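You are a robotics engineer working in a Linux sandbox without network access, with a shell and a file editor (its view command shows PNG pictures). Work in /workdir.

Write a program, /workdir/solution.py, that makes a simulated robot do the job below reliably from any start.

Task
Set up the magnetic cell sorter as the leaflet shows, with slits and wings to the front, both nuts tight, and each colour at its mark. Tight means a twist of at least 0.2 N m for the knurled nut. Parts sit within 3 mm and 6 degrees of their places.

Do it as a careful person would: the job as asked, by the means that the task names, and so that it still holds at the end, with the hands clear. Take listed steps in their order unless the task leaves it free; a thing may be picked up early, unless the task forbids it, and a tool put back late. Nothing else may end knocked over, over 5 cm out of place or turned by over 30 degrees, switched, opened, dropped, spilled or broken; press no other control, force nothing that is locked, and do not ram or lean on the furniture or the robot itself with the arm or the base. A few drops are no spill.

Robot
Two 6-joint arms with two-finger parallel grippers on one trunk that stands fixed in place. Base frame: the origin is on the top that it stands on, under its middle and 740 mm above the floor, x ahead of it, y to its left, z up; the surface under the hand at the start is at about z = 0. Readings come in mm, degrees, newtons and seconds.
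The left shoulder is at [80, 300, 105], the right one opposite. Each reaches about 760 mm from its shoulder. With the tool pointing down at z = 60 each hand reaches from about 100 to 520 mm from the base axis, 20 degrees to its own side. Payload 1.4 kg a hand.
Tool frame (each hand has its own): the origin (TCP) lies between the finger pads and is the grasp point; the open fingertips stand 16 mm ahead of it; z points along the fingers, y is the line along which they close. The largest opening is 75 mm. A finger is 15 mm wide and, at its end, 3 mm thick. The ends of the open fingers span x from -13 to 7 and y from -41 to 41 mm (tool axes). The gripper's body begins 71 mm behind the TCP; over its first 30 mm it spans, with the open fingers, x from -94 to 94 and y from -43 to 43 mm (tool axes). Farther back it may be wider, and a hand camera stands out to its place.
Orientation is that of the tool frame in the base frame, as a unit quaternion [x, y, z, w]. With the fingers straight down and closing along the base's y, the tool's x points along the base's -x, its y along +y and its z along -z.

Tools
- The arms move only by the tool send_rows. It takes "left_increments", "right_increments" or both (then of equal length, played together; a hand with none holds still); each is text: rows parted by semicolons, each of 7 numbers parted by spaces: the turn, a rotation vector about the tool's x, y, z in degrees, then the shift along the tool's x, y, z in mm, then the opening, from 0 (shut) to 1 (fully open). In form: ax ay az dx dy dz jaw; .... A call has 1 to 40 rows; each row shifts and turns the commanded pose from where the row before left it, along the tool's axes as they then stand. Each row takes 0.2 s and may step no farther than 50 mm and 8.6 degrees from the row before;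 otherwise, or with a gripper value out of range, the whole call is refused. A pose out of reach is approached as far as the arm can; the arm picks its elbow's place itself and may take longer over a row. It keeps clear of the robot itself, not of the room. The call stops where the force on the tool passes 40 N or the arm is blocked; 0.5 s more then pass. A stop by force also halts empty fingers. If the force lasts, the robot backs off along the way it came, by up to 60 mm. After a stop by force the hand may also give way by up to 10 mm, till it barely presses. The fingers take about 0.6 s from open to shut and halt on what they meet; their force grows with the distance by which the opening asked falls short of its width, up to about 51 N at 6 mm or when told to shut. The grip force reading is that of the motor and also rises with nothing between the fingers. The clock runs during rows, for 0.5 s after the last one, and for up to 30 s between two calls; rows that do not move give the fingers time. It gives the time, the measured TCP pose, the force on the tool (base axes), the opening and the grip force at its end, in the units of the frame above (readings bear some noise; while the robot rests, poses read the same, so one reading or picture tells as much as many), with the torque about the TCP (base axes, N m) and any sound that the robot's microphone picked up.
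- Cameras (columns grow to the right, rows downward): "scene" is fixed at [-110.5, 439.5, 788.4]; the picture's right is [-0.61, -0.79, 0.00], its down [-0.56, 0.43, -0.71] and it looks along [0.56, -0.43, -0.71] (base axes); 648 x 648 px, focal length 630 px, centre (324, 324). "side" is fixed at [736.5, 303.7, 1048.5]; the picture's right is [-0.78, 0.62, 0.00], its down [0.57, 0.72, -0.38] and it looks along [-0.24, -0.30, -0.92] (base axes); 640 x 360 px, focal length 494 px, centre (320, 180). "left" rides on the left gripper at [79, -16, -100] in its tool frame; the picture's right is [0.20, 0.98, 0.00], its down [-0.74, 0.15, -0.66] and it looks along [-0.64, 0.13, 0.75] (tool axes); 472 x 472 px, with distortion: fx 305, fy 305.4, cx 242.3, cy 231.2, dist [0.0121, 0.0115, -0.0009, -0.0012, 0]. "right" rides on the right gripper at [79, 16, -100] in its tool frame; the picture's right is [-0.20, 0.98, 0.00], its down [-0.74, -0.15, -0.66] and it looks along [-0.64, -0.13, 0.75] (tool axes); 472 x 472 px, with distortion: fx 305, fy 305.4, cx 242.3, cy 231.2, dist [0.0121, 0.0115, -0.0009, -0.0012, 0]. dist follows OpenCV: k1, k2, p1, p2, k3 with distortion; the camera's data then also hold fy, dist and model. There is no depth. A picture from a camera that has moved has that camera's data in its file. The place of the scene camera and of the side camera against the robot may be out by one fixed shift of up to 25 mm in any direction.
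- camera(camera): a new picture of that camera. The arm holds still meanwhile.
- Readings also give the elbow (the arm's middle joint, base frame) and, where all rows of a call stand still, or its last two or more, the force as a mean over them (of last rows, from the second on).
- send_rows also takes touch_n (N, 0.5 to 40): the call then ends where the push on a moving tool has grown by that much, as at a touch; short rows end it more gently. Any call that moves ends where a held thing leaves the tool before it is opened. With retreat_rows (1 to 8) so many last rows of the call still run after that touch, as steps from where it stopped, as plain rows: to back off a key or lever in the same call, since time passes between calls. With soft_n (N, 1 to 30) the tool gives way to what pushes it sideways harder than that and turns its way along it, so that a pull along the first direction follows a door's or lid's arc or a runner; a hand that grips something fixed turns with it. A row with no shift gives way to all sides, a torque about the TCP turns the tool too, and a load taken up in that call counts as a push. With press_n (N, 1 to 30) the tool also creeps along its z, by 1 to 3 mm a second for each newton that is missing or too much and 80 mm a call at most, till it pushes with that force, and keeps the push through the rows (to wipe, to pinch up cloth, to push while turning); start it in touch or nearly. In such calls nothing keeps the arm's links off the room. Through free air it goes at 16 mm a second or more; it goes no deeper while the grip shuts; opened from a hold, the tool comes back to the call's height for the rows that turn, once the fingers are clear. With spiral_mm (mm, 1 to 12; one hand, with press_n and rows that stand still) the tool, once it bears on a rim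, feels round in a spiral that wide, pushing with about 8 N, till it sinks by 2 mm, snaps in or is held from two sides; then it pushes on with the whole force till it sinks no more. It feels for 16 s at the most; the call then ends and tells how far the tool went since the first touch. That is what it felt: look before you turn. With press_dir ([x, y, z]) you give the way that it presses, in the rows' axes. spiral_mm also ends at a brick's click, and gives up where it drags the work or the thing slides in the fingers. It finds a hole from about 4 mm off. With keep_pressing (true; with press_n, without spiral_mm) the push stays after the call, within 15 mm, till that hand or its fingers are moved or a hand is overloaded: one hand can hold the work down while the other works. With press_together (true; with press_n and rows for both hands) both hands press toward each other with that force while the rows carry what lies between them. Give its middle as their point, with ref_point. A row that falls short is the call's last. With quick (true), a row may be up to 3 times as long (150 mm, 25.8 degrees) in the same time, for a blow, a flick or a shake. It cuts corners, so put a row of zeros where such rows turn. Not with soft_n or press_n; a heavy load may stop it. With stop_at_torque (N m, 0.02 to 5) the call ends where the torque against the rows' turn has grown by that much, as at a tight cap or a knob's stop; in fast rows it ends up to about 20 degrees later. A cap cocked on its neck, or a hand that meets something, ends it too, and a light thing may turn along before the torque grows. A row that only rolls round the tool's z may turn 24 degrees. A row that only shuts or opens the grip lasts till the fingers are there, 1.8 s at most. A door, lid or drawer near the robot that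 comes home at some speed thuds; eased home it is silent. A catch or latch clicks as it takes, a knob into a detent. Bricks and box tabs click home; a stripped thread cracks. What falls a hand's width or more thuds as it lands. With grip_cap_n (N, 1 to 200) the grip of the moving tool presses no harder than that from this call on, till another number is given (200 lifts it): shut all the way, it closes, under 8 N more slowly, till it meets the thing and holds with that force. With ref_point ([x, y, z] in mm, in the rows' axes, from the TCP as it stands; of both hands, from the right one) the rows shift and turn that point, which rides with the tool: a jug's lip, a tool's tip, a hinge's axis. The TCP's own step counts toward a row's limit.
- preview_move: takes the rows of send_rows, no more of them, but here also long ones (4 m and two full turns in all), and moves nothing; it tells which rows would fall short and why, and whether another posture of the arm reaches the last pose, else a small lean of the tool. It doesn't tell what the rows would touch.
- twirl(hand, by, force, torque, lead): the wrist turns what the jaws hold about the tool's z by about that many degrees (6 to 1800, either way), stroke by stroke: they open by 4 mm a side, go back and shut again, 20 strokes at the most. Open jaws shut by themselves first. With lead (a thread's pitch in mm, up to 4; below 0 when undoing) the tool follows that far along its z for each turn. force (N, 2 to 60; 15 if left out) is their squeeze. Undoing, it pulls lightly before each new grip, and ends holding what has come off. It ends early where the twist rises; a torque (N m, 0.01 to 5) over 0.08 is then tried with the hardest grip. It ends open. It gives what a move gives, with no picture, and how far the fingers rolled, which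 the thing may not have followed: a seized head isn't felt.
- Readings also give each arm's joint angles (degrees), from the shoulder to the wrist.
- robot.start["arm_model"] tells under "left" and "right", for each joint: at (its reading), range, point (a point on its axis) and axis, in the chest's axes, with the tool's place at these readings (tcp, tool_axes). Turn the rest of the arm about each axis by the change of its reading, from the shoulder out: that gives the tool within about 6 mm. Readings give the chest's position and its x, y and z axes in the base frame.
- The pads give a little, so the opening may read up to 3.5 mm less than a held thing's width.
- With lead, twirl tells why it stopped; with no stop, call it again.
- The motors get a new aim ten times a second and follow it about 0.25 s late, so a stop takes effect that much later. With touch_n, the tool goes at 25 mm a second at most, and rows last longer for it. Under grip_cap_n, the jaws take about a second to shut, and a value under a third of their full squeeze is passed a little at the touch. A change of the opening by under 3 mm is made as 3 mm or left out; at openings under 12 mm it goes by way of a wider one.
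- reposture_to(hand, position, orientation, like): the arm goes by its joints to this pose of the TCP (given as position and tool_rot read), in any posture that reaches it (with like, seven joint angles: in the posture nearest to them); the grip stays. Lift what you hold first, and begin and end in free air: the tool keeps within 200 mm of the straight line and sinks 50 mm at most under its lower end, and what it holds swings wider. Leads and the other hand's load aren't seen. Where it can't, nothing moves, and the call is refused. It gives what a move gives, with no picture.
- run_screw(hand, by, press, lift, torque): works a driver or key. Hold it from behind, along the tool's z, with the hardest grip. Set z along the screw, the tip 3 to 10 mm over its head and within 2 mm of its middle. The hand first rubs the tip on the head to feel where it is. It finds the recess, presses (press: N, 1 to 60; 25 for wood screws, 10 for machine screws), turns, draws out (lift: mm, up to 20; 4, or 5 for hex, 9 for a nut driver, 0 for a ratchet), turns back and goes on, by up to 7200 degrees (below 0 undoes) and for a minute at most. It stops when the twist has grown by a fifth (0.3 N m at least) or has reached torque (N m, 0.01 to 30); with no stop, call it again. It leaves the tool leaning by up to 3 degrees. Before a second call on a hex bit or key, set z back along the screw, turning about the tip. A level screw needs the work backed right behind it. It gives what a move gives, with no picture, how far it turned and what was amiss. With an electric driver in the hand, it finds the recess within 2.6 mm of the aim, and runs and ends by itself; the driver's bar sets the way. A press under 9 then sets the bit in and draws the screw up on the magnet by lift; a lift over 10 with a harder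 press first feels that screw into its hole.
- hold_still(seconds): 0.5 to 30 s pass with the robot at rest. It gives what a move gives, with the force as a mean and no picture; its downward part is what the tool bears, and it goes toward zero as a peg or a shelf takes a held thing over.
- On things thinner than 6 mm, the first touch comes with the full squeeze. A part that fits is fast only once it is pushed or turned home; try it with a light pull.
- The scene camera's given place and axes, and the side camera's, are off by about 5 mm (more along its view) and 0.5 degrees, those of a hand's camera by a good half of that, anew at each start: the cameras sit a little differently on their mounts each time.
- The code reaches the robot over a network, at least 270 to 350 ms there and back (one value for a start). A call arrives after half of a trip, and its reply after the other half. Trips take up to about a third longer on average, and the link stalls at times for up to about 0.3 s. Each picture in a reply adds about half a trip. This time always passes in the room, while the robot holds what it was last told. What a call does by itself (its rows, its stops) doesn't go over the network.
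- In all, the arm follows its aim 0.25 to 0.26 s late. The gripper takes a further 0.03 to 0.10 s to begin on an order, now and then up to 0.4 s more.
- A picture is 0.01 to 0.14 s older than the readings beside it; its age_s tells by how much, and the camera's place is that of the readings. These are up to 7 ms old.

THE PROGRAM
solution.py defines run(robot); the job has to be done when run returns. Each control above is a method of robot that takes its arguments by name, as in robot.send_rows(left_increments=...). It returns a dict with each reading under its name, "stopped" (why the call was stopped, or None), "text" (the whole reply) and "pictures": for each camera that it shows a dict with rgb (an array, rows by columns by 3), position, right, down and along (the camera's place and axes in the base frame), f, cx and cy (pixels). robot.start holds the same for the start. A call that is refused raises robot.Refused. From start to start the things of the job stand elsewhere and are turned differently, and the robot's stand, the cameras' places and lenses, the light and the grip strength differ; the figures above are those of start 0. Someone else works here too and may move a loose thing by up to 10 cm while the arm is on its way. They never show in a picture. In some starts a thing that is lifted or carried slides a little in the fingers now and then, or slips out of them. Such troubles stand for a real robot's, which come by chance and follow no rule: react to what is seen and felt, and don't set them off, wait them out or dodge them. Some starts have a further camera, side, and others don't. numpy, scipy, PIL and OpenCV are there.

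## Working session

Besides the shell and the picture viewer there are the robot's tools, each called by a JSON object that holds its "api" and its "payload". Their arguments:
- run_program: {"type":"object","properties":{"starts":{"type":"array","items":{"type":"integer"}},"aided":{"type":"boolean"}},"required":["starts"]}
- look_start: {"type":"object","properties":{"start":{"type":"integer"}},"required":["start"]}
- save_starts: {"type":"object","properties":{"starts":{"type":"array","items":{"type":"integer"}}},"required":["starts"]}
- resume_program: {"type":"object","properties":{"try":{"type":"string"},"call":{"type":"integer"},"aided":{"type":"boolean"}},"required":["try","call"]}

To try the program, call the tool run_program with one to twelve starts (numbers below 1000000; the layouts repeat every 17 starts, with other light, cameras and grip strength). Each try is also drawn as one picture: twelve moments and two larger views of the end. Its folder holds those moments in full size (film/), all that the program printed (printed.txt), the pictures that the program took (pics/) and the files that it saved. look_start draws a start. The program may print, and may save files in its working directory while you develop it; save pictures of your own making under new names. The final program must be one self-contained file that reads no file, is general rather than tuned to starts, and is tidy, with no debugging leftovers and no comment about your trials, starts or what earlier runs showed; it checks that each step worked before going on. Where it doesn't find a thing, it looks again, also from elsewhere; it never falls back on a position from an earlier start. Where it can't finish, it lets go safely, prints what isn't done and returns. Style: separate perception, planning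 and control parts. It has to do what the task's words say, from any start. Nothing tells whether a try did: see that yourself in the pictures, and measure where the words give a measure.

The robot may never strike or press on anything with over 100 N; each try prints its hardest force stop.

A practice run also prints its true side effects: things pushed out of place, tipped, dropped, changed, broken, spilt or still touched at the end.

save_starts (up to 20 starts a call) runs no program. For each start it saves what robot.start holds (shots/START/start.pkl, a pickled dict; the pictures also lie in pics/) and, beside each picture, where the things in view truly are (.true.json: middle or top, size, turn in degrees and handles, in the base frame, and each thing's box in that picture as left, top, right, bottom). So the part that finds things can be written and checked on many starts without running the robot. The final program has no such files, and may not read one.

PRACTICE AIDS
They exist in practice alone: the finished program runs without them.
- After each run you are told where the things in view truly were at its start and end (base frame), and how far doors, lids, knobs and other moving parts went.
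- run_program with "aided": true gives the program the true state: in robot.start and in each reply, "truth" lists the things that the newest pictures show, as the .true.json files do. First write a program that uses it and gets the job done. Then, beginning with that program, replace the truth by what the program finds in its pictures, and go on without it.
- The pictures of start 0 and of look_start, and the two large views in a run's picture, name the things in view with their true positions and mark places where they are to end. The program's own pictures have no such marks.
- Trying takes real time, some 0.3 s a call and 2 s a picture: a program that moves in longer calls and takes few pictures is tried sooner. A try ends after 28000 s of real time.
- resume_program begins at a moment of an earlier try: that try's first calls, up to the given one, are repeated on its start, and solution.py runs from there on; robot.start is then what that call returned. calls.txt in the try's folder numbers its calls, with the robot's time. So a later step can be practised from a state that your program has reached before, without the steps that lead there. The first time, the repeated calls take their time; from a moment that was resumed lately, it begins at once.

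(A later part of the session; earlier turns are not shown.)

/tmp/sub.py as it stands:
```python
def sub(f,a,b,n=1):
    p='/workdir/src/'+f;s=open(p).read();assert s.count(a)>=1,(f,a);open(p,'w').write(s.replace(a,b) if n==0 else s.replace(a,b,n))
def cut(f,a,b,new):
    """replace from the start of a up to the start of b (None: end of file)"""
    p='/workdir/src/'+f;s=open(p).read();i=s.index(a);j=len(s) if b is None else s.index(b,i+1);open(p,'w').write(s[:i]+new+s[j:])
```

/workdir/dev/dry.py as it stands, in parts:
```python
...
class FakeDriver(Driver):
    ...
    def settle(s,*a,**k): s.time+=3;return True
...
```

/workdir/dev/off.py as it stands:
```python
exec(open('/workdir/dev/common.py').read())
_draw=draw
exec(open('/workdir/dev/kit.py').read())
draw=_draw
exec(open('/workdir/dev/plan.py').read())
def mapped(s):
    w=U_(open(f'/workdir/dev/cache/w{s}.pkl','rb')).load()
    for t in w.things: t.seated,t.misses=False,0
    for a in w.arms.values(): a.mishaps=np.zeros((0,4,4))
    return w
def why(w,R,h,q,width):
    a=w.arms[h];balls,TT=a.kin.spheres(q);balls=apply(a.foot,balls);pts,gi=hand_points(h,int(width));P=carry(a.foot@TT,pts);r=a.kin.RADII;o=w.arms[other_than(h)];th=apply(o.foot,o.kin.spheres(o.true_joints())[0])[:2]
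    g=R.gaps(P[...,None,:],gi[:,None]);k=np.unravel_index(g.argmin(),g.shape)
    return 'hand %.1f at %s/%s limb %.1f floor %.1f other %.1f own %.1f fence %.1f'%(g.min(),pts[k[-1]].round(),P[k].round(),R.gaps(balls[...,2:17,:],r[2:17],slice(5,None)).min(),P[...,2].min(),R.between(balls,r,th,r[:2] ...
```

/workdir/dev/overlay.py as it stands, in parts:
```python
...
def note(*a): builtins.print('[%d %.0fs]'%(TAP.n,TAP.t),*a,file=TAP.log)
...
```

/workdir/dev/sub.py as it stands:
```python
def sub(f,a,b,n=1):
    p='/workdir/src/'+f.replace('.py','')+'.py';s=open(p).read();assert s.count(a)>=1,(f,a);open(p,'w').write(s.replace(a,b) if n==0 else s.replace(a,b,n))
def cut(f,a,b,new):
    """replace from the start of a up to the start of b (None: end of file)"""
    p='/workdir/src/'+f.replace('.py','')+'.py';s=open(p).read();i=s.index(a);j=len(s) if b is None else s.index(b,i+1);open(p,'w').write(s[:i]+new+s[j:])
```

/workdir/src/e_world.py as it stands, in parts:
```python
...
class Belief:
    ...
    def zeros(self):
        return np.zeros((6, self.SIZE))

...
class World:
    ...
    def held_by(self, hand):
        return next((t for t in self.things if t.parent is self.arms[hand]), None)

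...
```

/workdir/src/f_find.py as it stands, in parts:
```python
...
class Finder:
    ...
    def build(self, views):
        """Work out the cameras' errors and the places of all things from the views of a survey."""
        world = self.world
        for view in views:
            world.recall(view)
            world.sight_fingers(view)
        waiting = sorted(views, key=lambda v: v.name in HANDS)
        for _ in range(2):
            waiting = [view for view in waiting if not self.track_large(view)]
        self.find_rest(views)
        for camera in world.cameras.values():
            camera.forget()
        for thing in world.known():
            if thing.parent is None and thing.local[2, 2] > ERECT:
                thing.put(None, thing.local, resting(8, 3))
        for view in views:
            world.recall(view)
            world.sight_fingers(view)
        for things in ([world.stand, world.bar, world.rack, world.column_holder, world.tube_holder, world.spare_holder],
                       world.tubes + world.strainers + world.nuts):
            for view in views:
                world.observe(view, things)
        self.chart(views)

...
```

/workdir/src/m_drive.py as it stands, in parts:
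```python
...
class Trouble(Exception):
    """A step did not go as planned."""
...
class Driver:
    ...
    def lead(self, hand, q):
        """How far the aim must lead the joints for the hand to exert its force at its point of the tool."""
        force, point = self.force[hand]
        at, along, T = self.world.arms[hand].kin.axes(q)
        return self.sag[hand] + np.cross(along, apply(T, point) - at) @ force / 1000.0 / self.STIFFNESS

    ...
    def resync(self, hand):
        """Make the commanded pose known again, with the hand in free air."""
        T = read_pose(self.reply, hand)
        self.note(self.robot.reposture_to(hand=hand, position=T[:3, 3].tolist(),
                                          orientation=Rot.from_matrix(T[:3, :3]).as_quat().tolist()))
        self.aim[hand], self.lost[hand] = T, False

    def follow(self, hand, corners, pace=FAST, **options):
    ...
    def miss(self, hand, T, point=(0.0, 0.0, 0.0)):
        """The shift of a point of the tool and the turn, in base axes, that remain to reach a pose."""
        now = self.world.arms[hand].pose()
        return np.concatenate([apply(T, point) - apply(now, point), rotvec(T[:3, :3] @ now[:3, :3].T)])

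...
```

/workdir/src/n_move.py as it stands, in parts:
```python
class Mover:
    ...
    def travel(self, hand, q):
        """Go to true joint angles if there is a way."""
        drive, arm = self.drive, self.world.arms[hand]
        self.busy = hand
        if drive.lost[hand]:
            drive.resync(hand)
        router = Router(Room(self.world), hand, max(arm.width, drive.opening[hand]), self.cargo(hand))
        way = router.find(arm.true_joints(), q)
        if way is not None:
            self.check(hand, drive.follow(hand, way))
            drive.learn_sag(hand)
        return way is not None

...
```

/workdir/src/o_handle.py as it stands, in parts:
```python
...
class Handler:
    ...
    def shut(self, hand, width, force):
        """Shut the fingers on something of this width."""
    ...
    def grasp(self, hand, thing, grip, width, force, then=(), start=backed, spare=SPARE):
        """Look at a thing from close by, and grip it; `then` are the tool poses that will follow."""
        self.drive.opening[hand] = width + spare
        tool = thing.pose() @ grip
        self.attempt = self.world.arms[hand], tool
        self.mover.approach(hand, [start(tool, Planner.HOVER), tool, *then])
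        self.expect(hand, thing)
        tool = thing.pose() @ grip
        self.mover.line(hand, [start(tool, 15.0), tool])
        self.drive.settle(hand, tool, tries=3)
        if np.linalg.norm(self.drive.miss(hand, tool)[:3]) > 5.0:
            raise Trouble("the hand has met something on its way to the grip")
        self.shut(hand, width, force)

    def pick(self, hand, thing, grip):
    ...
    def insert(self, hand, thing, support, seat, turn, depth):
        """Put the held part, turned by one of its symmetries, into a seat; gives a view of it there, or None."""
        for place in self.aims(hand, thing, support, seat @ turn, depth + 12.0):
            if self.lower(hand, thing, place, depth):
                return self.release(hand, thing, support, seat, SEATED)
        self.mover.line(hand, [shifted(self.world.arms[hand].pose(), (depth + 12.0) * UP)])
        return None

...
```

```bash
cd /workdir && cat src/p_job.py
```

```text
# ------------------------------------------------------------------ the job

SUPPORTS = {"tube": "rack", "column": "bar", "strainer": "column"}


class Job:
    """Takes the leaflet's steps in their order; each action is chosen afresh from what is known of the table."""

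    MOST_STEPS, MOST_TROUBLES, MOST_ASIDES = 200, 10, 4

    def __init__(self, robot):
        self.world = World(robot.start)
        self.drive = Driver(robot, self.world)
        self.mover = Mover(self.drive)
        self.scout = Scout(self.mover)
        self.handler = Handler(self.scout)
        self.tightener = Tightener(self.handler)
        self.setbacks = Trouble, robot.Refused, ArithmeticError, AttributeError, LookupError, TypeError, ValueError, cv2.error
        self.filled, self.tight, self.refused, self.asides, self.put_off = {}, set(), set(), Counter(), Counter()
        self.fitness, self.arranged_for, self.surveyed, self.checked = None, None, False, False

    # -- what is done, and what is next

    def open_slots(self):
        """The (kind, index) of the seats that are not done; of one kind, those farthest from the arms come first."""
        def distance(slot):
            place = planar(apply(self.world.stand.pose(), seat_on_stand(*slot)[:3, 3]))
            return min(abs(place - arm.root()) for arm in self.world.arms.values())

        slots = [(kind, i) for kind in ORDER for i in range(SEATS[kind])]
        slots = [s for s in slots if not self.occupant(s) or (s[0] == "nut" and self.occupant(s) not in self.tight)]
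        return sorted(slots, key=lambda s: (ORDER.index(s[0]), self.put_off[s], -distance(s) if self.world.stand.known else 0))

    def occupant(self, slot):
        thing = self.filled.get(slot)
        return thing if thing is not None and thing.seated else None

    def seat(self, slot):
        """The support of a slot, and the seat's pose on it."""
        kind, index = slot
        if kind not in SUPPORTS:
            return self.world.stand, seat_on_stand(*slot)
        below = SUPPORTS[kind], index if kind == "strainer" else 0
        return self.filled[below], inv(seat_on_stand(*below)) @ seat_on_stand(*slot)

    def suits(self, thing, slot):
        return thing.kind == slot[0] and not thing.seated and thing.colour in (None, self.world.stand.shape.order[slot[1]])

    def loose(self):
        return [t for t in self.world.known() if t.kind in ORDER and t.parent is None]

    def note_seated(self, thing, slot):
        self.filled = {s: t for s, t in self.filled.items() if t is not thing}
        self.filled[slot], thing.seated, thing.misses = thing, True, 0
        self.tight.discard(thing)
        self.put_off.clear()

    # -- making room

    def rake(self, thing):
        pull = Raker(self.world, thing).best()
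        if pull:
            print(f"Drawing the {thing.name} nearer.")
            self.handler.rake(thing, pull)
            self.find(thing)
            start, end, now = (planar(T[:3, 3]) for T in (pull.track[0], pull.track[-1], thing.pose()))
            if abs(now - start) < 0.3 * abs(end - start):
                self.handler.blame()
        return pull is not None

    def set_aside(self, part, reserved, stand_at):
        """Move a loose part out of the reserved places, to where it can be taken when its turn comes."""
        world = self.world
        self.asides[part] += 1
        if self.asides[part] > self.MOST_ASIDES:
            return False
        gone = [t for t in self.loose() if ORDER.index(t.kind) < ORDER.index(part.kind)]
        later = Room(world, [part, world.stand, *gone], built(world, stand_at, part.kind))
        index = world.stand.shape.order.index(part.colour) if part.colour else 0
        planner = Planner(world, part, reserved=reserved, later=later)
        move = planner.first_takes and planner.detour(stand_at @ seat_on_stand(part.kind, index))
        if not move:
            return not planner.first_takes and self.rake(part)
        print(f"Setting the {part.name} aside.")
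        self.handler.pick(move.hand, part, move.grip)
        self.handler.lay(move.hand, part, move.goal)
        return True

    def arrange(self):
        """One action toward having all parts within reach and the stand where all its seats are; False if none is needed."""
        world = self.world
        for part in self.loose():
            if not Planner(world, part, [world.stand, *self.loose()]).first_takes and self.rake(part):
                return True
        self.fitness = self.fitness or Fitness(world)
        shift = StandPlanner(world, self.fitness).best()
        reserved = [(world.stand.shape, T) for tow in shift.tows for T in tow.track]
        if any(self.set_aside(part, reserved, shift.goal) for part in shift.in_the_way):
            return True
        if not shift.tows or not Room(world, [world.stand]).lets_pass(world.stand.shape, shift.tows[0].track):
            return False
        print("Moving the stand.")
        self.handler.tow(shift.tows[0])
        self.find(world.stand)
        return True

    def unblock(self, thing, goal):
        """Move what keeps a part from being taken to its seat, or draw the part nearer."""
        world = self.world
        if thing.parent is None and not Planner(world, thing).first_takes and self.rake(thing):
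            return True
        ends = np.array([thing.middle(), goal[:3, 3]])
        near = sorted((t for t in self.loose() if t is not thing), key=lambda t: t.shape.distance(apply(inv(t.pose()), ends)).min())
        for count in range(1, min(len(near), 4) + 1):
            planner = Planner(world, thing, near[:count])
            if planner.best(goal) or (thing.parent is None and not planner.first_takes and Raker(world, thing, planner.now).best()):
                zone = Shape()
                zone.drum(0, 0, 0, 1.0, 110.0)
                reserved = [(zone, pose(p=point * (1, 1, 0))) for point in (*ends, near[count - 1].middle())]
                return any(self.set_aside(part, reserved, world.stand.pose()) for part in near[count - 1::-1])
        return thing.parent is None and self.rake(thing)

    # -- fitting parts

    def fetch(self, slot):
        """Take a part for a slot; where one grip does not do, lay it down to be taken again."""
        support, seat = self.seat(slot)
        goal, parts = support.pose() @ seat, [t for t in self.world.known() if self.suits(t, slot)]
        moves = [(Planner(self.world, part).best(goal), part) for part in parts]
        move, part = min(((m, p) for m, p in moves if m), key=lambda r: r[0].cost, default=(None, None))
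        if move is None:
            if not any(self.unblock(part, goal) for part in parts):
                self.put_off[slot] += 1
                raise Trouble(f"no {slot[0]} can be brought to its seat")
            return
        print(f"Taking the {part.name}." if move.final else f"Laying the {part.name} down for another grip.")
        self.handler.pick(move.hand, part, move.grip)
        if not move.final:
            self.handler.put_down(move.hand, part, move.support, move.goal)

    def deliver(self, hand, thing, slot):
        """Put the held part into its seat or, where that cannot be done from this grip, back."""
        support, seat = self.seat(slot)
        cost, turn = rate(self.world.arms[hand], thing.kind, support.pose() @ seat, Grips(inv(thing.local)[None], np.zeros(1)),
                          rise_for(thing.kind), Room(self.world), grace=3.0)
        if not self.suits(thing, slot) or not np.isfinite(cost[0]) or thing in self.refused:
            self.refused.discard(thing)
            print(f"Putting the {thing.name} back.")
            return self.stow(hand)
        if thing.kind == "nut":
            view = self.tightener.start(hand, thing, seat)
        else:
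            view = self.handler.insert(hand, thing, support, seat, symmetries(thing.kind)[turn[0]], HANDLING[thing.kind].depth)
        if view is None:
            self.refused.add(thing)
            raise Trouble(f"the {thing.name} does not go into its seat")
        self.note_seated(thing, slot)
        if not self.scout.confirm(thing, view):
            raise Missed(thing)

    def check(self):
        """Look the sorter over from several sides; what does not show in its seat is marked to be looked for."""
        views = list(self.scout.round_about(apply(self.world.stand.pose(), (0.0, 0.0, 110.0)), 240.0, 3, 100.0))
        for thing in self.filled.values():
            verdicts = [view.verdict.get(thing) for view in views]
            thing.misses = 3 if verdicts.count(False) > verdicts.count(True) else 0
        self.checked = True

    # -- when things go wrong

    def find(self, thing, near=None, guesses=()):
        if not self.scout.locate(thing, near, guesses):
            thing.misses = -3
            print(f"The {thing.name} does not show.")

    def let_go_of(self, hand, thing):
        """A part has slipped out: it may have fallen back to where it came from, or into its seat."""
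        near, slots = thing.middle() * (1, 1, 0) + 15.0 * UP, [s for s in self.open_slots()[:1] if self.suits(thing, s)]
        seats = [self.seat(slot) for slot in slots]
        thing.parent = thing.local = None
        self.handler.unload(hand)
        self.free(hand)
        self.find(thing, near, [thing.origin, *seats])
        if seats and thing.parent is seats[0][0]:
            self.note_seated(thing, slots[0])

    def free(self, hand):
        """Take a hand back into free air, with its fingers open unless they hold a part."""
        arm = self.world.arms[hand]
        if self.world.held_by(hand):
            up = [T for T in (shifted(arm.pose(), z * UP) for z in (50.0, 25.0)) if arm.kin.room(self.drive.joints(hand, T)) > 1.0]
            self.drive.line(hand, up[:1] or [arm.pose()])
            return
        self.handler.unload(hand)
        if self.drive.opening[hand] == 0.0:
            self.drive.jaws(hand, arm.width + 14.0)
        self.mover.withdraw(hand)

    def recover(self, trouble):
        print(f"Trouble: {trouble}.")
        self.handler.blame()
        for hand in HANDS:
            if self.mover.emptied(hand):
                self.let_go_of(hand, self.world.held_by(hand))
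                return
        hand = self.mover.busy
        if hand:
            self.mover.wait(other_than(hand), self.world.arms[hand].true_joints()[None])
            self.free(hand)
        suspect = trouble.thing if isinstance(trouble, Missed) else self.handler.touched
        if suspect is not None and not suspect.held:
            self.find(suspect)

    # -- the whole

    def step(self):
        """Do the next thing that the job needs; False when nothing is left."""
        world = self.world
        if not self.surveyed:
            self.surveyed = bool(self.scout.survey())
            return True
        for thing in world.things:
            if (thing.misses >= 2 + thing.seated and not thing.held) or (not thing.known and thing.misses >= 0):
                self.find(thing)
        slots = self.open_slots()
        if not slots:
            done = self.checked
            if not done:
                self.check()
            return not done
        if not world.stand.known:
            raise Trouble("the stand does not show")
        self.checked, slot = False, slots[0]
        holding = [hand for hand in HANDS if world.held_by(hand)]
        if holding:
            self.deliver(holding[0], world.held_by(holding[0]), slot)
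        elif self.occupant(slot):
            print("Tightening the nut.")
            self.tightener.tighten(self.occupant(slot), seat_on_stand(*slot))
            self.tight.add(self.occupant(slot))
        elif not any(t.seated for t in world.things) and not self.is_arranged():
            self.arranged_for = None if self.arrange() else world.stand.pose()
        else:
            self.fetch(slot)
        return True

    def is_arranged(self):
        return self.arranged_for is not None and np.abs(untwist(inv(self.arranged_for) @ self.world.stand.pose())).max() < 8.0

    def work(self):
        troubles, trouble, left = 0, None, None
        for _ in range(self.MOST_STEPS):
            try:
                if trouble is not None:
                    self.recover(trouble)
                trouble = None
                if not self.step():
                    return
            except self.setbacks as error:
                trouble, count = error, len(self.open_slots())
                troubles, left = troubles + 1 if count == left else 1, count
                if troubles > self.MOST_TROUBLES:
                    print(f"Giving up: {error}.")
                    return

    def stow(self, hand):
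        thing = self.world.held_by(hand)
        if thing is not None:
            self.handler.put_down(hand, thing, *thing.origin)

    def finish(self):
        """Put down what is held, take both hands clear, and tell what is not done."""
        for hand, action in product(HANDS, (self.stow, self.mover.rest)):
            try:
                action(hand)
            except self.setbacks as error:
                print(f"Trouble: {error}.")
        left = [f"{kind} {index + 1}" for kind, index in self.open_slots()]
        print("Not done: " + ", ".join(left) + "." if left else "The sorter is set up.")


def run(robot):
    job = Job(robot)
    job.work()
    job.finish()
```

```bash
cd /workdir && cat src/h_grips.py
```

```text
# ------------------------------------------------------------ planning: grips

class Handling(NamedTuple):
    """How a kind of part is held and fitted."""
    width: float        # between the fingers
    force: float        # squeeze, N
    mass: float         # kg
    heights: tuple      # of the grip points on its upright axis
    depth: float        # how far it goes down once it has met its seat's mouth
    across: float       # how well it must be aimed, in mm and degrees
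    turn: float
    push: float = 1.0   # how far below its seat it is aimed, to feel that it is borne


HANDLING = {
    "rack": Handling(38.0, 200.0, 0.05, (24.0, 31.0), FRAME_TOP - BASE_TOP, 0.8, 0.7),
    "bar": Handling(36.0, 200.0, 0.28, (16.0,), POST_TOP - POST_SHOULDER, 0.6, 0.45),
    "nut": Handling(26.0, 200.0, 0.05, (10.0,), POST_TOP - NUT_START, 0.6, 1.0),
    "tube": Handling(12.0, 20.0, 0.0, (58.0,), RACK_TOP - TUBE_SEAT, 0.6, 1.0),
    "column": Handling(16.0, 20.0, 0.0, (68.0,), COLUMN_NECK, 0.8, 1.2),
    "strainer": Handling(22.0, 14.0, 0.0, (19.0,), STRAINER_NECK, 0.7, 1.2, 7.0),
}
SPARE = 15.0        # how much wider than a part the fingers open to take it
FINGER_END = np.array([(5.8, 0, 15.3), (-7.5, 0, 15.3)])
HAND_ENDS = np.array([(86, 0, -108, 26), (-87, 0, -62, 8), (-45, 0, -62, 8)], float)
TILTS = np.array([-42, -36, -28, -20, -10, 0, 8, 15, 20, 25, 30, 35, 40, 44, 47.0])


def seat_on_stand(kind, index=0):
    """Where a part belongs, in the stand's frame."""
    x, top = slot_x(index), POST_SHOULDER + BAR_TOP
    return pose(p={"rack": (0, SEAT_Y, BASE_TOP), "tube": (x, SEAT_Y, BASE_TOP + TUBE_SEAT),
                   "bar": (0, POST_Y - BAR_HOLE_Y, POST_SHOULDER), "nut": ((2 * index - 1) * POST_X, POST_Y, NUT_START),
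                   "column": (x, SEAT_Y, top - COLUMN_NECK),
                   "strainer": (x, SEAT_Y, top - COLUMN_NECK + COLUMN_TOP - STRAINER_NECK)}[kind])


def rise_for(kind):
    """How high over its seat a part is brought before it goes straight down."""
    return HANDLING[kind].depth + 12.0


def lift_for(thing):
    """How far a part must go straight up to be free."""
    holder = thing.parent
    if holder is None:
        return 30.0
    mouth = apply(holder.pose(), holder.shape.corners)[:, 2].max()
    return float(np.clip(mouth - thing.pose()[2, 3] + 10.0, 30.0, HANDLING[thing.kind].depth + 25.0))


def symmetries(kind):
    """Turns of a part about its upright axis that leave it as it is."""
    return pose(axis_rot(2, np.arange(0, 360, {"rack": 180, "bar": 360, "column": 360}.get(kind, 15))))


def backed(T, distance):
    """Tool poses drawn back from a grip, upward and along the fingers."""
    return shifted(T, distance * unit(UP - T[..., :3, 2]))


class Grips(NamedTuple):
    """Ways to hold a part: tool poses in its frame, each with a cost."""
    poses: np.ndarray
    cost: np.ndarray

    def cheapest(self, extra, count):
        cost = self.cost + extra
        keep = np.argsort(cost)[:min(count, np.isfinite(cost).sum())]
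        return Grips(self.poses[keep], cost[keep]), keep


def grips_for(thing, T, along=(0, -20, 20, -40, 40, -53, 53, -66, 66), tilts=TILTS):
    """The grips with level jaws for a part that rests at a pose; long parts are held at these distances `along`."""
    handling = HANDLING[thing.kind]
    axis = T[:3, 2] if thing.small else T[:3, 0]
    points = [(x, 0, h) for x in ((0,) if thing.small else along) for h in handling.heights]
    if abs(axis[2]) > ERECT:
        headings = yaw_of(T) + (np.arange(0, 360, COLUMN_FACET) if thing.kind == "column" else np.zeros(1))
    else:
        headings = np.degrees(np.arctan2(axis[1], axis[0])) + np.array([0.0, 180.0])
    point, heading, tilt = (a.ravel() for a in np.meshgrid(np.arange(len(points)), headings, tilts))
    local, R = np.array(points, float)[point], tool_rot(heading, tilt)
    tools = pose(R, apply(T, local) - 5.0 * R[:, :, 2])
    lowest = carry(tools, FINGER_END)[..., 2].min(1)
    tools = shifted(tools, -R[:, :, 2] * (np.maximum(T[2, 3] * (axis[2] > ERECT) + 2.5 - lowest, 0) / -R[:, 2, 2])[:, None])
    cost = ((tilt - 15.0) / 40.0) ** 2 + (local[:, 0] / 25.0) ** 2 * (2 * handling.mass + 0.05)
    tools = inv(T) @ tools
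    clear = (thing.shape.distance(carry(tools, HAND_ENDS[:, :3])) > HAND_ENDS[:, 3]).all(1)
    return Grips(tools[clear], (cost + 0.05 * np.abs(local[:, 2] - handling.heights[0]))[clear])


def rate(arm, kind, T, grips, rise, room=None, taking=False, turning=True, grace=0.0):
    """For each grip, the least cost over a part's symmetries at poses T, and which symmetry gives it."""
    handling = HANDLING[kind]
    turned = symmetries(kind)[:None if turning else 1] @ grips.poses[:, None]
    upward = np.einsum("...i,gsij->...gsj", T[..., 2, :3], turned[..., :3, 1:3])
    level = np.nonzero((np.abs(upward[..., 0]) < 0.2) & (upward[..., 1] < 0.0))
    tools = T[level[:-2]] @ turned[level[-2:]]
    between = [] if room is None else [backed(tools, Planner.HOVER) if taking else shifted(tools, (0, 0, rise / 2))]
    q, slack = arm.kin.inverse(inv(arm.foot) @ np.stack([tools, *between, shifted(tools, (0, 0, rise))]))
    slack = slack.min(0) - 20.0 * np.abs(tools[:, 2, 1]) - 14.0 * handling.mass + grace
    fit = slack > 3.5
    cost = (np.where(fit, 4.0 / np.maximum(slack - 2.0, 1e-3), np.inf) + ((q[0, :, 4] - 90) / 60) ** 2 + (q[0, :, 5] / 130) ** 2
            + (np.maximum(48.0 - q[0, :, 2], 0.0) / 12.0) ** 2 + arm.shyness(tools))
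    if room is not None and fit.any():
        opening = handling.width + (SPARE if taking else 9.0)
        gap = room.clearance(arm.hand, q[:, fit], opening, floor=6.0, alone=True).min(0) + grace
        cost[fit] += np.where(gap > 1.9, 8.0 / np.maximum(gap, 1.0), np.inf)
    costs = np.full(upward.shape[:-1], np.inf)
    costs[level] = cost
    if kind == "nut" and T[..., 2, 3].min() > POST_SHOULDER:
        costs = maximum_filter1d(costs, 3, mode="wrap")     # on its post, a nut must be free to turn some way
    return costs.min(-1), costs.argmin(-1)


class Move(NamedTuple):
    """One pick and put: the hand, the tool's pose in the part's frame, and where the part goes, on which support."""
    cost: float
    hand: str
    grip: np.ndarray
    goal: np.ndarray
    final: bool
    support: Thing = None


class Planner:
    """Chooses hand and grip to take a part to its seat, by way of the table if one grip does not do.

    `reserved` are (shape, pose) pairs where nothing may be laid down; `later` is the room when the seat is due.
    """

    HOVER, LIFT, DETOUR = 55.0, 30.0, 1.0

    def __init__(self, world, thing, without=(), reserved=(), later=None):
        self.world, self.thing, self.kind = world, thing, thing.kind
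        self.now = Room(world, [thing, *without])
        self.table = Room(world, [thing, *without], reserved) if reserved else self.now
        self.later, self.turns = later or self.table, symmetries(thing.kind)

    def takes(self, T, lift, room):
        """For each hand the grips that can take the part from T, and the symmetries that go with them."""
        grips, found = grips_for(self.thing, T), {}
        for hand, arm in self.world.arms.items():
            cost, turn = rate(arm, self.kind, T, grips, lift, room, True)
            some, keep = grips.cheapest(cost, len(cost))
            if len(keep):
                found[hand] = some, self.turns[turn[keep]]
        return found

    @cached_property
    def first_takes(self):
        return self.takes(self.thing.pose(), lift_for(self.thing), self.now)

    def direct(self, takes, goal, final):
        moves = []
        for hand, (grips, turns) in takes.items():
            rise, room = (rise_for(self.kind), self.later) if final else (self.LIFT, self.table)
            put, turn = rate(self.world.arms[hand], self.kind, goal, grips, rise, room)
            cost = grips.cost + (2.0 if final else 1.0) * put
            k = cost.argmin()
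            moves.append(Move(cost[k], hand, turns[k] @ grips.poses[k], goal @ self.turns[turn[k]] @ inv(turns[k]), final))
        return min((m for m in moves if np.isfinite(m.cost)), key=lambda m: m.cost, default=None)

    def postures(self):
        """How the part can rest on the table, each with the turns that make a difference."""
        found, T = [], self.thing.pose()
        if self.kind not in ("tube", "column"):
            found.append((np.eye(4), np.arange(0, {"bar": 360, "rack": 180}.get(self.kind, 1), 20)))
        if self.thing.small and T[2, 2] < ERECT:
            found.append((shifted(T, -self.thing.middle() * (1, 1, 0)), np.arange(0, 360 if T[2, 2] > -ERECT else 1, 30)))
            if T[2, 2] < -0.3:
                found.append((self.thing.shape.tipped(90.0), np.arange(0, 360, 30)))
        return found

    def free_places(self, posture, yaws):
        """Poses of the part on the bare table, well clear of everything else, each with a cost for crowding."""
        spots = np.mgrid[80:620:30, -620:620:30, 0:1].reshape(3, -1).T
        reach = np.min([np.abs(planar(spots) - arm.root()) for arm in self.world.arms.values()], 0)
        spots = spots[(self.world.inland(spots) > 0) & (reach < 600.0)]
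        places = (pose(axis_rot(2, yaws)[:, None], spots) @ posture).reshape(-1, 4, 4)
        points = carry(places, self.thing.shape.skin(20.0)) * (1, 1, 0)
        free = np.flatnonzero((self.world.inland(points).min(1) > 0) & (self.table.gaps(points) > 13.0))
        free = np.random.default_rng(0).permutation(free)[:450]
        return places[free], 40.0 / self.table.gaps(points[free], levels=slice(None))

    def detour(self, goal):
        """The first move of the cheapest way to the seat over places on the table; its cost is for the whole way.

        The room round a place is only checked once a way leads over it.
        """
        postures = self.postures()
        if not postures:
            return None
        places, crowded = (np.concatenate(some) for some in zip(*(self.free_places(*p) for p in postures)))
        grips = Grips(*(np.concatenate(some) for some in zip(*(grips_for(self.thing, T) for T, _ in postures))))

        def costs(T, rise, room=None, taking=False):
            return np.concatenate([rate(arm, self.kind, T, grips, rise, room, taking)[0] + grips.cost / 2
                                   for arm in self.world.arms.values()], -1)

        end = 2.0 * costs(goal, rise_for(self.kind), self.later)
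        if not len(places) or not np.isfinite(end).any():
            return None
        first = np.min([(rate(self.world.arms[hand], self.kind, places, Grips(some.poses[:60], None), self.LIFT)[0]
                         + some.cost[:60]).min(-1) for hand, (some, _) in self.first_takes.items()], 0)
        take = np.concatenate([costs(some, self.LIFT) for some in np.array_split(places, len(places) // 100 + 1)]) + 1.5
        put, checked, moves = take.copy(), set(), {}
        for _ in range(250):
            to_go, onward = end, np.full(len(end), -1)
            for _ in range(3):
                value = (take + to_go).min(1) + crowded + self.DETOUR
                via = put + value[:, None]
                onward = np.where(via.min(0) < to_go, via.argmin(0), onward)
                to_go = np.minimum(to_go, via.min(0))
            way = [(first + 1.5 * ~np.isin(np.arange(len(places)), list(moves)) + value).argmin()]
            if not np.isfinite(first[way[0]] + value[way[0]]):
                return None
            while len(way) < 4 and onward[(take[way[-1]] + to_go).argmin()] >= 0:
                way.append(onward[(take[way[-1]] + to_go).argmin()])
            if way[0] not in moves:
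                moves[way[0]] = self.direct(self.first_takes, places[way[0]], False)
                first[way[0]] = moves[way[0]].cost if moves[way[0]] else np.inf
            elif checked.issuperset(way):
                return moves[way[0]]._replace(cost=first[way[0]] + value[way[0]])
            for k in set(way) - checked if moves[way[0]] else ():
                take[k], put[k] = costs(places[k], self.LIFT, self.later, True), costs(places[k], self.LIFT, self.table)
                checked.add(k)
        return None

    def by_holder(self, goal):
        """A move to a free slot of the part's holder from which it can go to its seat; its cost is for both."""
        holder, moves = self.world.column_holder if self.kind == "column" else self.world.tube_holder, []
        taken = [t.local[0, 3] for t in self.world.known() if t.parent is holder]
        for slot in [holder_slot(self.kind, i) for i in range(4 if holder.known else 0)]:
            if all(abs(x - slot[0, 3]) > 10.0 for x in taken):
                first = self.direct(self.first_takes, holder.pose() @ slot, True)
                second = first and self.direct(self.takes(first.goal, rise_for(self.kind), self.now), goal, True)
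                if second:
                    moves.append(Move(first.cost / 2 + second.cost + self.DETOUR, first.hand, first.grip, slot, False, holder))
        return min(moves, key=lambda m: m.cost, default=None)

    def best(self, goal):
        """The next move toward the seat, or None."""
        move = self.direct(self.first_takes, goal, True)
        if self.first_takes and (move is None or move.cost > 13.0):
            first = (self.kind in HOLDER_FLOOR and self.by_holder(goal)) or self.detour(goal)
            if first is not None and (move is None or first.cost < move.cost):
                return first
        return move
```

```bash
cd /workdir && python3 - <<'EOF'
import sys; sys.path.insert(0,'dev')
from sub import sub,cut
sub('m_drive','''        self.note(self.robot.reposture_to(hand=hand, position=T[:3, 3].tolist(),
                                          orientation=Rot.from_matrix(T[:3, :3]).as_quat().tolist()))
        self.aim[hand], self.lost[hand] = T, False
''','''        self.note(self.robot.reposture_to(hand=hand, position=T[:3, 3].tolist(), like=list(self.reply[hand + "_joint angles"]),
                                          orientation=Rot.from_matrix(T[:3, :3]).as_quat().tolist()))
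        self.aim[hand], self.lost[hand], self.sag[hand] = T, False, np.zeros(6)
''')
sub('m_drive','''        return self.sag[hand] + np.cross''','''        return np.clip(self.sag[hand], -2.5, 2.5) + np.cross''')
sub('n_move','''        if drive.lost[hand]:
            drive.resync(hand)
''','''        if drive.lost[hand] or (np.abs(drive.sag[hand]).max() > 0.7 and self.world.held_by(hand) is None):
            drive.resync(hand)
''')
sub('o_handle','''        self.drive.settle(hand, tool, tries=3)
        if np.linalg.norm(self.drive.miss(hand, tool)[:3]) > 5.0:
            raise Trouble("the hand has met something on its way to the grip")
        self.shut(hand, width, force)
''','''        for _ in range(2):
            self.drive.settle(hand, tool, tries=3)
            if np.linalg.norm(self.drive.miss(hand, tool)[:3]) < 5.0:
                return self.shut(hand, width, force)
        raise Trouble("the hand has met something on its way to the grip")
''')
EOF
grep -n "joint angles" dev/*.py | head; sed -n 1,200p dev/dry.py | head -120; cat dev/overlay.py
```

```text
dev/devlib.py:4:def joints(r,h): return np.array(r[h+'_joint angles'])[[0,1,3,4,5,6]]
dev/t_kin.py:7:        k=Kinematics(h); q=np.array(d[h+'_joint angles'])[[0,1,3,4,5,6]]
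dev/x11.py:6:        print('%-8s t %.1f'%(tag,r['time_s']),'p-aim',np.array(r[h+'_position'])-d.aim[h][:3,3],'q-aim',np.delete(r[h+'_joint angles'],2)-qa,'F',r[h+'_wrist_force'])
"""kinematic dry run of the job logic on mapped layouts: python dev/dry.py 0 1 2"""
exec(open('/workdir/dev/off.py').read())
class FakeRobot:
    class Refused(Exception): pass
class FakeDriver(Driver):
    def __init__(s,w):
        s.world,s.robot=w,FakeRobot();s.lost={h:False for h in HANDS};s.opening={h:75. for h in HANDS};s.force={};s.sag={h:np.zeros(6) for h in HANDS}
        s.reply={h+'_torque':(0,0,.6) for h in HANDS};s.aim={h:np.eye(4) for h in HANDS};s.time=0;s.minroom=99
    def follow(s,h,corners,pace=42,**k):
        a=s.world.arms[h];C=np.vstack([a.true_joints(),corners]);s.time+=1.2+.2*np.linalg.norm(np.diff(a.kin.forward(C)[:,:3,3],axis=0),axis=1).sum()/pace
        r=a.kin.room(C[1:]).min()
        if r<0: print('   !! room %.1f'%r)
        a.q=a.reading_for(C[-1]);a.q=a.q+C[-1]-a.true_joints()
        if not s.world.held_by(h) and s.opening[h]>0: a.width=s.opening[h]
    def learn_sag(s,h): pass
    def allows(s,h,p): return True
    def settle(s,*a,**k): s.time+=3;return True
    def relax(s,h): s.time+=1
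    def jaws(s,h,o,f=None): s.opening[h]=o;s.world.arms[h].width=o;s.time+=2;return o
def fake_look(s,cam):
    v=type('V',(),{})();v.verdict={t:True for t in s.world.things};v.T=s.world.cameras[cam].camera()[0];s.drive.time+=.5;return v
def fake_shut(s,h,width,force): s.drive.opening[h]=0;s.world.arms[h].width=width
def fake_locate(s,t,near=None,guesses=()): n=len(next(s.tour(t.middle())));return True
_swing=Tightener.swing
def fake_swing(s,h,place,grip,a,b,pace=42):
    _swing(s,h,place,grip,a,b,pace);n=s.handler.touched
    if n.parent is s.world.stand and b<a: n.local=shifted(n.local,-UP*(a-b)/360*1.25)
_tight=Tightener.tighten
def fake_tighten(s,n,seat):
    b=best_stroke(s.world,n);print('   stroke',b[0],b[2]-b[3],'tilt %.0f'%np.degrees(np.arccos(-b[1][2,2])));_tight(s,n,seat)
_pick=Handler.pick
def fake_pick(s,h,t,g):
    T=t.pose()@g;print('   ',h,t.middle()[:2].round(),'tilt %.0f'%np.degrees(np.arccos(np.clip(-T[2,2],-1,1))));_pick(s,h,t,g)
Scout.look,Handler.shut,Scout.locate,Tightener.swing,Tightener.tighten,Handler.pick=fake_look,fake_shut,fake_locate,fake_swing,fake_tighten,fake_pick
_lower=Handler.lower
def fake_lower(s,h,t,p,d):
    _lower(s,h,t,p,d);s.mover.line(h,[p@inv(t.local)]);return True
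Handler.lower=fake_lower
_travel=Mover.travel
def fake_travel(s,h,q):
    ok=_travel(s,h,q)
    if not ok:
        w=s.world;R=Room(w);a=w.arms[h];wd=max(a.width,s.drive.opening[h]);c=s.cargo(h)
        print('   no way',h,a.true_joints().round(),q.round(),'other',w.arms[other_than(h)].q.round(),'gaps %.1f %.1f'%(R.clearance(h,a.true_joints(),wd,c),R.clearance(h,q,wd,c)),'\n     from',why(w,R,h,a.true_joints(),wd),'\n     to',why(w,R,h,q,wd))
        cv2.imwrite('/tmp/noway.png',plan_img(w))
    return ok
Mover.travel=fake_travel
def dry(s,w=None):
    w=w or mapped(s)
    for t in w.things: t.origin=None
    for a in w.arms.values(): a.width=75.
    job=Job.__new__(Job);W,D=World,Driver
    globals().update(World=lambda st:w,Driver=type('D',(),dict(__new__=lambda c,r,w:FakeDriver(w),SLOW=12.,CREEP=4.,FAST=42.)))
    job.__init__(type('R',(),dict(start=None,Refused=FakeRobot.Refused))());globals().update(World=W,Driver=D)
    job.surveyed=True;job.setbacks=(Trouble,)
    ims=[plan_img(w)];t0=time.time();_f=job.fetch
    def fetch(slot):
        if len(ims)==1: ims.append(plan_img(w))
        _f(slot)
    job.fetch=fetch;globals()['JOB']=job;job.work();job.finish();print('== layout',s,'robot time %.0f'%job.drive.time,'cpu %.0f'%(time.time()-t0));return ims
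if __name__=='__main__':
    for s in sys.argv[1:]:
        ims=dry(int(s));cv2.imwrite(f'/tmp/dry{s}.png',np.hstack(ims))


# ================= development overlay (not part of the program) =================
import pickle, io, zlib, builtins, traceback, time as _time, os
class P_(pickle.Pickler):
    def persistent_id(s,o):
        if isinstance(o,Tap): return 'TAP'
        return o.__name__ if isinstance(o,type) and globals().get(o.__name__) is o else None
class U_(pickle.Unpickler):
    def persistent_load(s,n): return globals()[n]
def dumps(o):
    b=io.BytesIO();P_(b).dump(o);return zlib.compress(b.getvalue(),1)
def loads(f): return U_(io.BytesIO(zlib.decompress(open(f,'rb').read()))).load()
TAP=None
class Tap:
    def __init__(s,robot,record=True):
        s.robot,s.start,s.Refused,s.n,s.t,s.truth=robot,robot.start,robot.Refused,0,robot.start['time_s'],None
        s.log=open('log.txt' if record else os.devnull,'w',buffering=1);s.rec=open('replies.pkl' if record else os.devnull,'wb');s.keep('start',{},robot.start)
    def keep(s,name,kw,r):
        if 'pictures' in r: r=dict(r,pictures={c:dict(p,rgb=cv2.imencode('.png',np.asarray(p['rgb']))[1] if name=='start' else None) for c,p in r['pictures'].items()})
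        pickle.dump((name,kw,r),s.rec);s.rec.flush()
    def __getattr__(s,name):
        def call(**kw):
            try: r=getattr(s.robot,name)(**kw)
            except s.Refused as e: s.keep(name,kw,{'refused':str(e)});s.n+=1;note('REFUSED',name,e);raise
            s.n+=1;s.t=r.get('time_s',s.t);s.keep(name,kw,r)
            if r.get('truth'): s.truth=r['truth']
            if r.get('stopped') or 'out of reach' in r.get('text',''): note('STOP',r.get('stopped') or 'out of reach')
            if 'sound' in r.get('text','').lower(): note('SOUND',[l for l in r['text'].split('\n') if 'sound' in l.lower()])
            return r
        return call
def note(*a): builtins.print('[%d %.0fs]'%(TAP.n,TAP.t),*a,file=TAP.log)
def print(*a):
    note('>>',*a)
    if not str(a[0]).startswith(('Taking','Tight','Laying','Drawing','Moving','Setting')): builtins.print('[%d]'%TAP.n,*a)
def _f(v,n=1): return '('+' '.join('%.*f'%(n,x) for x in np.ravel(v))+')'
NAMES={'stand':'sorter stand','rack':'collecting rack','bar':'magnet bar','tube':'collecting tube','column':'separation column','strainer':'cell strainer','nut':'knurled nut'}
def versus(t):
    T=TAP.truth;T=T['things'] if isinstance(T,dict) else T
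    c=[x for x in T or () if x['name']==NAMES.get(t.kind)]
    if not c or not t.known: return ''
    m=t.middle();x=min(c,key=lambda x:np.linalg.norm(m-x['centre']))
    return 'err%s'%_f(m-x['centre'],0)+('' if t.kind in('tube','nut','strainer') else ' yaw %.0f'%wrap(yaw_of(t.pose())-x['yaw']))+(' TILT %d'%x['tilt'] if x['tilt']>3 else '')
def wrapm(cls,name,before=None,after=None):
    f=getattr(cls,name)
    def g(s,*a,**k):
        if before: before(s,*a,**k)
        r=f(s,*a,**k)
        if after: after(s,r,*a,**k)
        return r
    setattr(cls,name,g)
def _look(s,v,cam):
    w=s.world;h=[t for t in w.things if t.parent in w.arms.values()] or [t for t in [JOB.handler.touched] if t]
    note('  look',cam,'seen',sum(x is True for x in v.verdict.values()),'missed',[t.name for t,x in v.verdict.items() if x is False],'|',*['%s %s %s'%(t.name,v.verdict.get(t),versus(t)) for t in h+[w.stand]*(w.stand not in h)],*[_f(t.local[:3,3]) for t in h if t.known and (t.held or t.kind=='nut')])
wrapm(Scout,'look',after=_look)
def _tilt(T): return np.degrees(np.arccos(np.clip(-T[2,2],-1,1)))
wrapm(Handler,'grasp',before=lambda s,h,t,g,*a,**k:note(' grasp',h,t.name,_f(t.middle(),0),'tilt %.0f'%_tilt(t.pose()@g),'grip',_f(g[:3,3],0),'q',_f(s.drive.joints(h,t.pose()@g),0)))
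wrapm(Handler,'shut',after=lambda s,r,h,w,f:note('  shut %.1f'%s.world.arms[h].width))
wrapm(Handler,'lay',before=lambda s,h,t,p:note(' lay',t.name,_f(p[:2,3],0),'yaw %.0f'%yaw_of(p)))
wrapm(Handler,'lower',after=lambda s,r,h,t,p,d:note('  lower',r,_f(untwist(inv(p)@t.pose())),'F',_f(s.drive.reply[h+'_wrist_force'],0),'q',_f(s.world.arms[h].q,0)))
wrapm(Handler,'tow',before=lambda s,t:note(' tow',t.hand,t.post,_f(t.track[0][:2,3],0),'%.0f'%yaw_of(t.track[0]),'->',_f(t.track[-1][:2,3],0),'%.0f'%yaw_of(t.track[-1])))
wrapm(Handler,'drag',after=lambda s,r,h,T:note('  drag miss',_f(s.drive.miss(h,T[-1])),'F',_f(s.drive.reply[h+'_wrist_force'],0)))
wrapm(Handler,'rake',before=lambda s,t,p:note(' rake',p.hand,t.name,'gripped' if p.gripped else 'tip','tilt %.0f'%_tilt(p.tools[0]),_f(p.track[0][:2,3],0),'%.0f'%yaw_of(p.track[0]),'->',_f(p.track[-1][:2,3],0),'%.0f'%yaw_of(p.track[-1])))
wrapm(Driver,'settle',after=lambda s,r,h,T,point=(0,0,0),*a,**k:None if r else note('  unsettled',_f(s.miss(h,T,point))))
wrapm(Scout,'locate',after=lambda s,r,t,*a:note(' locate',t.name,r,*((_f(t.pose()[:3,3],0),'yaw %.0f up %.2f'%(yaw_of(t.pose()),t.pose()[2,2]),versus(t)) if t.known else ())))
wrapm(Tightener,'wrench',after=lambda s,r,h,*a:note('  wrench',r,'%.2f'%s.torque(h)))
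wrapm(Mover,'travel',after=lambda s,r,h,q:None if r else note('  no way',h,_f(s.world.arms[h].q,0),_f(q,0)))
def _survey(s,r):
    note('survey: unknown',[t.name for t in s.world.things if not t.known],*['%s %s'%(t.name,versus(t)) for t in (s.world.stand,s.world.rack,s.world.bar)],'lying',[t.name for t in s.world.known() if t.pose()[2,2]<.7])
wrapm(Scout,'survey',after=_survey)
wrapm(Job,'recover',before=lambda s,e:None if isinstance(e,(Trouble,TAP.Refused)) else (note('BUG',''.join(traceback.format_exception(e))),builtins.print('BUG',''.join(traceback.format_exception(e))[-500:])))
wrapm(Handler,'scrape',after=lambda s,r,h,t,p:note('  scraped',_f(t.pose()[:2,3],0),'%.0f'%yaw_of(t.pose()),versus(t),'F',_f(s.drive.reply[h+'_wrist_force'],0)))
def _save(s,*a):
    if TAP.record and TAP.n!=getattr(s,'saved',None):
        s.saved=TAP.n;s.drive.reply={k:v for k,v in s.drive.reply.items() if k!='pictures'};open('st%d.pkl'%TAP.n,'wb').write(dumps(s))
wrapm(Job,'step',before=_save)
_Job_init=Job.__init__
def _init(s,robot):
    global JOB
    JOB=s;_Job_init(s,robot)
Job.__init__=_init
_run=run
def run(robot,record=True):
    global TAP,JOB
    TAP=Tap(robot,record);TAP.record=record;t0=_time.process_time()
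    try:
        if robot.start['time_s']>0:
            f=open('/workdir/dev/resume.txt').read().split();JOB=loads(f[0]);TAP.n=JOB.saved;JOB.drive.robot=TAP;open('resumed.txt','w').write(f[0]) if record else 0
            JOB.MOST_STEPS=int(f[1]) if len(f)>1 else 160
            JOB.work()
            if len(f)<2: JOB.finish()
        else: _run(TAP)
    except Exception:
        if not record: raise
        note(traceback.format_exc());builtins.print(traceback.format_exc()[-700:])
    builtins.print('calls',TAP.n,'time %.0f cpu %.0f'%(TAP.t,_time.process_time()-t0))
```

```bash
cd /workdir && cat src/g_room.py
```

```text
# ------------------------------------------------------- planning: free room

@lru_cache(maxsize=None)
def hand_points(hand, width):
    """Points on the fingers, the rail and the camera's cube (tool frame), each with a radius that fills the gaps."""
    solids, fingers, rail = gripper_shape(width).solids, Shape(), Shape()
    for k in (0, 2):
        fingers.hull(solids[k][0])
    for k in (1, 3, 4):
        rail.hull(solids[k][0])
    side = 1.0 if hand == "right" else -1.0
    axes = unit([(-0.2 * side, 0.98, 0), (-0.74, -0.15 * side, -0.66), (-0.64, -0.13 * side, 0.75)])
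    cube = np.mgrid[-1:2, -1:2, -1:2].reshape(3, -1).T @ (11.5 * axes) + (86, 17.5 * side, -108)
    rod = np.linspace((-10, 2 * side, -133), (76, 16 * side, -110), 7)[:, None] + [(0, -6, 5), (0, 6, 5)]
    fine, coarse = fingers.skin(7.0), np.vstack([rail.skin(14.0), cube, rod.reshape(-1, 3)])
    return np.vstack([fine, coarse]), np.repeat([0.0, 5.0], [len(fine), len(coarse)])


class Room:
    """A map of how high things stand on the table, which tells how near a posture of an arm comes to them."""

    CELL, CORNER, CELLS = 2.0, np.array([-200.0, -800.0]), (620, 720)
    LEVELS = np.array([2.0, 4.0, 8.0, 14.0, 22.0, 34.0, 46.0, 58.0, 70.0])
    FAR, OWN, APART = 22.0, 9.0, np.repeat([12.0, 20.0], [2, 20])

    def __init__(self, world, without=(), reserved=()):
        self.world = world
        self.height = np.full(self.CELLS, -100.0, np.float32)
        standing = [(t.shape, t.pose()) for t in world.known() if t not in without and not t.held]
        for shape, T in [(trunk_shape(), np.eye(4)), *standing, *reserved]:
            self.paint(shape, T)
        self.fence = ConvexHull(world.ground[:, :2]).equations
        maps, grown = [self.height], 0.0
        for level in self.LEVELS:
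            n = int(round((level - grown) / self.CELL))
            y, x = np.ogrid[-n:n + 1, -n:n + 1]
            maps.append(cv2.dilate(maps[-1], (x * x + y * y <= n * n + 0.6 * n).astype(np.uint8)))
            grown = level
        self.maps = np.stack(maps, -1)

    def cell(self, P):
        at = ((P[..., :2] - self.CORNER) / self.CELL + 0.5).astype(int)
        return at[..., 0].clip(0, self.CELLS[0] - 1), at[..., 1].clip(0, self.CELLS[1] - 1)

    def paint(self, shape, T):
        for corners, planes in shape.solids:
            P, normals = apply(T, corners), planes[:, :3] @ T[:3, :3].T
            (i0, j0), (i1, j1) = self.cell(P.min(0)), self.cell(P.max(0))
            xy = np.stack(np.mgrid[i0:i1 + 1, j0:j1 + 1], -1) * self.CELL + self.CORNER
            rest = 0.5 - (xy @ normals[:, :2].T + planes[:, 3] - normals @ T[:3, 3])
            up = normals[:, 2] >= 0
            z = rest / np.where(up, normals[:, 2] + 1e-6, normals[:, 2] - 1e-6)
            top, bottom = z[..., up].min(-1), np.where(up, P[:, 2].min(), z).max(-1)
            part = self.height[i0:i1 + 1, j0:j1 + 1]
            np.maximum(part, np.where(top >= bottom, top, -100.0), out=part)

    def gaps(self, P, radii=0.0, levels=slice(0, 7)):
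        """The least gap between each list of spheres and the things."""
        above = P[..., 2:] - self.maps[self.cell(P)][..., levels]
        return (np.minimum(above, np.append(0.0, self.LEVELS)[levels]).max(-1) - radii).min(-1)

    def lets_pass(self, shape, track):
        """Whether a shape that slides along a track comes no nearer to the things than it starts, or than 4 mm."""
        gaps = self.gaps(carry(track, shape.skin(10.0) * (1, 1, 0)))
        return bool((gaps >= min(gaps[0], 4.0)).all())

    def clearance(self, hand, q, width, cargo=None, floor=0.0, alone=False):
        """The least gap, FAR at most, between the arm in each posture and anything else.

        `cargo` are points of a held thing in the tool frame; `floor` is added to gaps to the bare table;
        with `alone` the other arm is taken to make way.
        """
        arm, other = self.world.arms[hand], self.world.arms[other_than(hand)]
        radii = arm.kin.RADII
        balls, T = arm.kin.spheres(q)
        balls, (points, girth) = apply(arm.foot, balls), hand_points(hand, int(width))
        if cargo is not None:
            points, girth = np.vstack([points, cargo]), np.append(girth, np.full(len(cargo), 2.0))
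        points = carry(arm.foot @ T, points)
        limb = balls[..., arm.kin.LIMB, :]
        gap = np.minimum(self.gaps(points, girth), self.gaps(limb, radii[arm.kin.LIMB], slice(5, None)))
        gap = np.minimum(gap, np.minimum(points[..., 2].min(-1) + floor, (limb[..., 2] - radii[arm.kin.LIMB]).min(-1)))
        beyond = (balls[..., :2] @ self.fence[:, :2].T + self.fence[:, 2]).max(-1) + radii
        gap = np.minimum(gap, self.FAR - beyond.max(-1))
        theirs = apply(other.foot, other.kin.spheres(other.true_joints())[0])[:2 if alone else None]
        wide = (radii + self.APART)[:len(theirs)]
        gap = np.minimum(gap, self.between(balls, radii, theirs, wide))
        own, front = balls[..., arm.kin.STATIC, :], arm.kin.WRIST_ON
        gap = np.minimum(gap, self.between(balls[..., front, :], radii[front], own, radii[arm.kin.STATIC] + self.OWN))
        if cargo is not None:
            some = points[..., -len(cargo)::len(cargo) // 25 + 1, :]
            gap = np.minimum(gap, self.between(some, np.zeros(1), theirs, wide))
            gap = np.minimum(gap, self.between(some, np.zeros(1), own, radii[arm.kin.STATIC]))
        return np.minimum(gap, self.FAR)

    @staticmethod
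    def between(A, a, B, b):
        apart = np.linalg.norm(A[..., :, None, :] - B[..., None, :, :], axis=-1)
        return (apart - a[:, None] - b).min((-1, -2))


class Router:
    """Finds a way for an arm through free room, as corners of a path in joint angles."""

    LEVER = np.array([7.0, 7.0, 6.0, 4.0, 3.5, 2.5])
    BACKWARD = np.array([(0, -8, 0, 0, 0, 0), (0, -16, 4, 0, 0, 0), (0, -16, 22, 0, 0, 0), (0, -30, 25, 0, 0, 0),
                         (0, -10, 10, -15, 0, 0), (0, -28, 0, 0, 0, 0), (0, -50, 50, 10, 0, 0), (0, 5, -25, 10, 0, 0),
                         (0, 0, -15, 0, 0, 0)], float)
    UPWARD = np.array([(0, 30), (0, 70), (0, 120), (-15, 70), (-20, 140), (-35, 190)], float)

    def __init__(self, room, hand, width, cargo=None):
        self.room, self.hand, self.width, self.cargo = room, hand, width, cargo
        self.arm, self.rng = room.world.arms[hand], np.random.default_rng(0)

    def gap(self, q):
        return self.room.clearance(self.hand, q, self.width, self.cargo)

    @classmethod
    def length(cls, a, b):
        return np.linalg.norm((np.asarray(b) - a) * cls.LEVER, axis=-1)

    def free(self, a, b):
        """Whether a straight piece keeps the wanted gap, less near the two ends of the whole way."""
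        for step in (45.0, 9.0):
            q = np.linspace(a, b, int(self.length(a, b) / step) + 2)
            least = np.min([gap - 3.0 + 0.12 * self.length(end, q) for end, gap in self.ends], 0)
            if (self.gap(q) < np.minimum(least, self.wanted)).any():
                return False
        return True

    def raised(self, q):
        """Postures with the hand higher or drawn back from where it is at q."""
        T = self.arm.kin.forward(q)
        up = pose(T[:3, :3] @ axis_rot(1, self.UPWARD[:, 0]), T[:3, 3] + self.UPWARD[:, 1:] * UP)
        return [*(q + self.BACKWARD), *self.arm.kin.inverse(up)[0]]

    def find(self, start, goal):
        """The corners after the start, or None."""
        self.ends = [(q, self.gap(q)) for q in (start, goal)]
        for self.wanted in (18.0, 11.0, 5.0, 3.0):
            way = self.search(start, goal)
            if way is not None:
                return way
        return None

    def search(self, start, goal):
        if self.free(start, goal):
            return [goal]
        nodes = [start, goal] + self.raised(start) + self.raised(goal) + self.raised((start + goal) / 2)
        blocked = {(0, 1)}
        for _ in range(3):
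            nodes = np.array(nodes)
            usable = (self.arm.kin.room(nodes) > 3) & (self.gap(nodes) > 3)
            cost = self.length(nodes[:, None], nodes[None]) + 60.0
            cost[2:][~usable[2:]] = cost[:, 2:][:, ~usable[2:]] = np.inf
            checked = set()
            for _ in range(150):
                for i, j in blocked:
                    cost[i, j] = cost[j, i] = np.inf
                before = dijkstra(np.where(np.isfinite(cost), cost, 0), indices=1, return_predecessors=True)[1]
                if before[0] < 0:
                    break
                way = [0]
                while way[-1] != 1:
                    way.append(before[way[-1]])
                for edge in zip(way, way[1:]):
                    if edge not in checked and not self.free(*nodes[list(edge)]):
                        blocked.add(edge)
                        break
                    checked.add(edge)
                else:
                    return list(nodes[way[1:]])
            share = self.rng.uniform(-0.1, 1.1, (25, 1))
            more = start + share * (goal - start) + self.rng.normal((0, -15, 0, 0, 0, 0), (18, 18, 22, 22, 20, 30), (25, 6))
            nodes = list(nodes) + list(more)
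        return None
```

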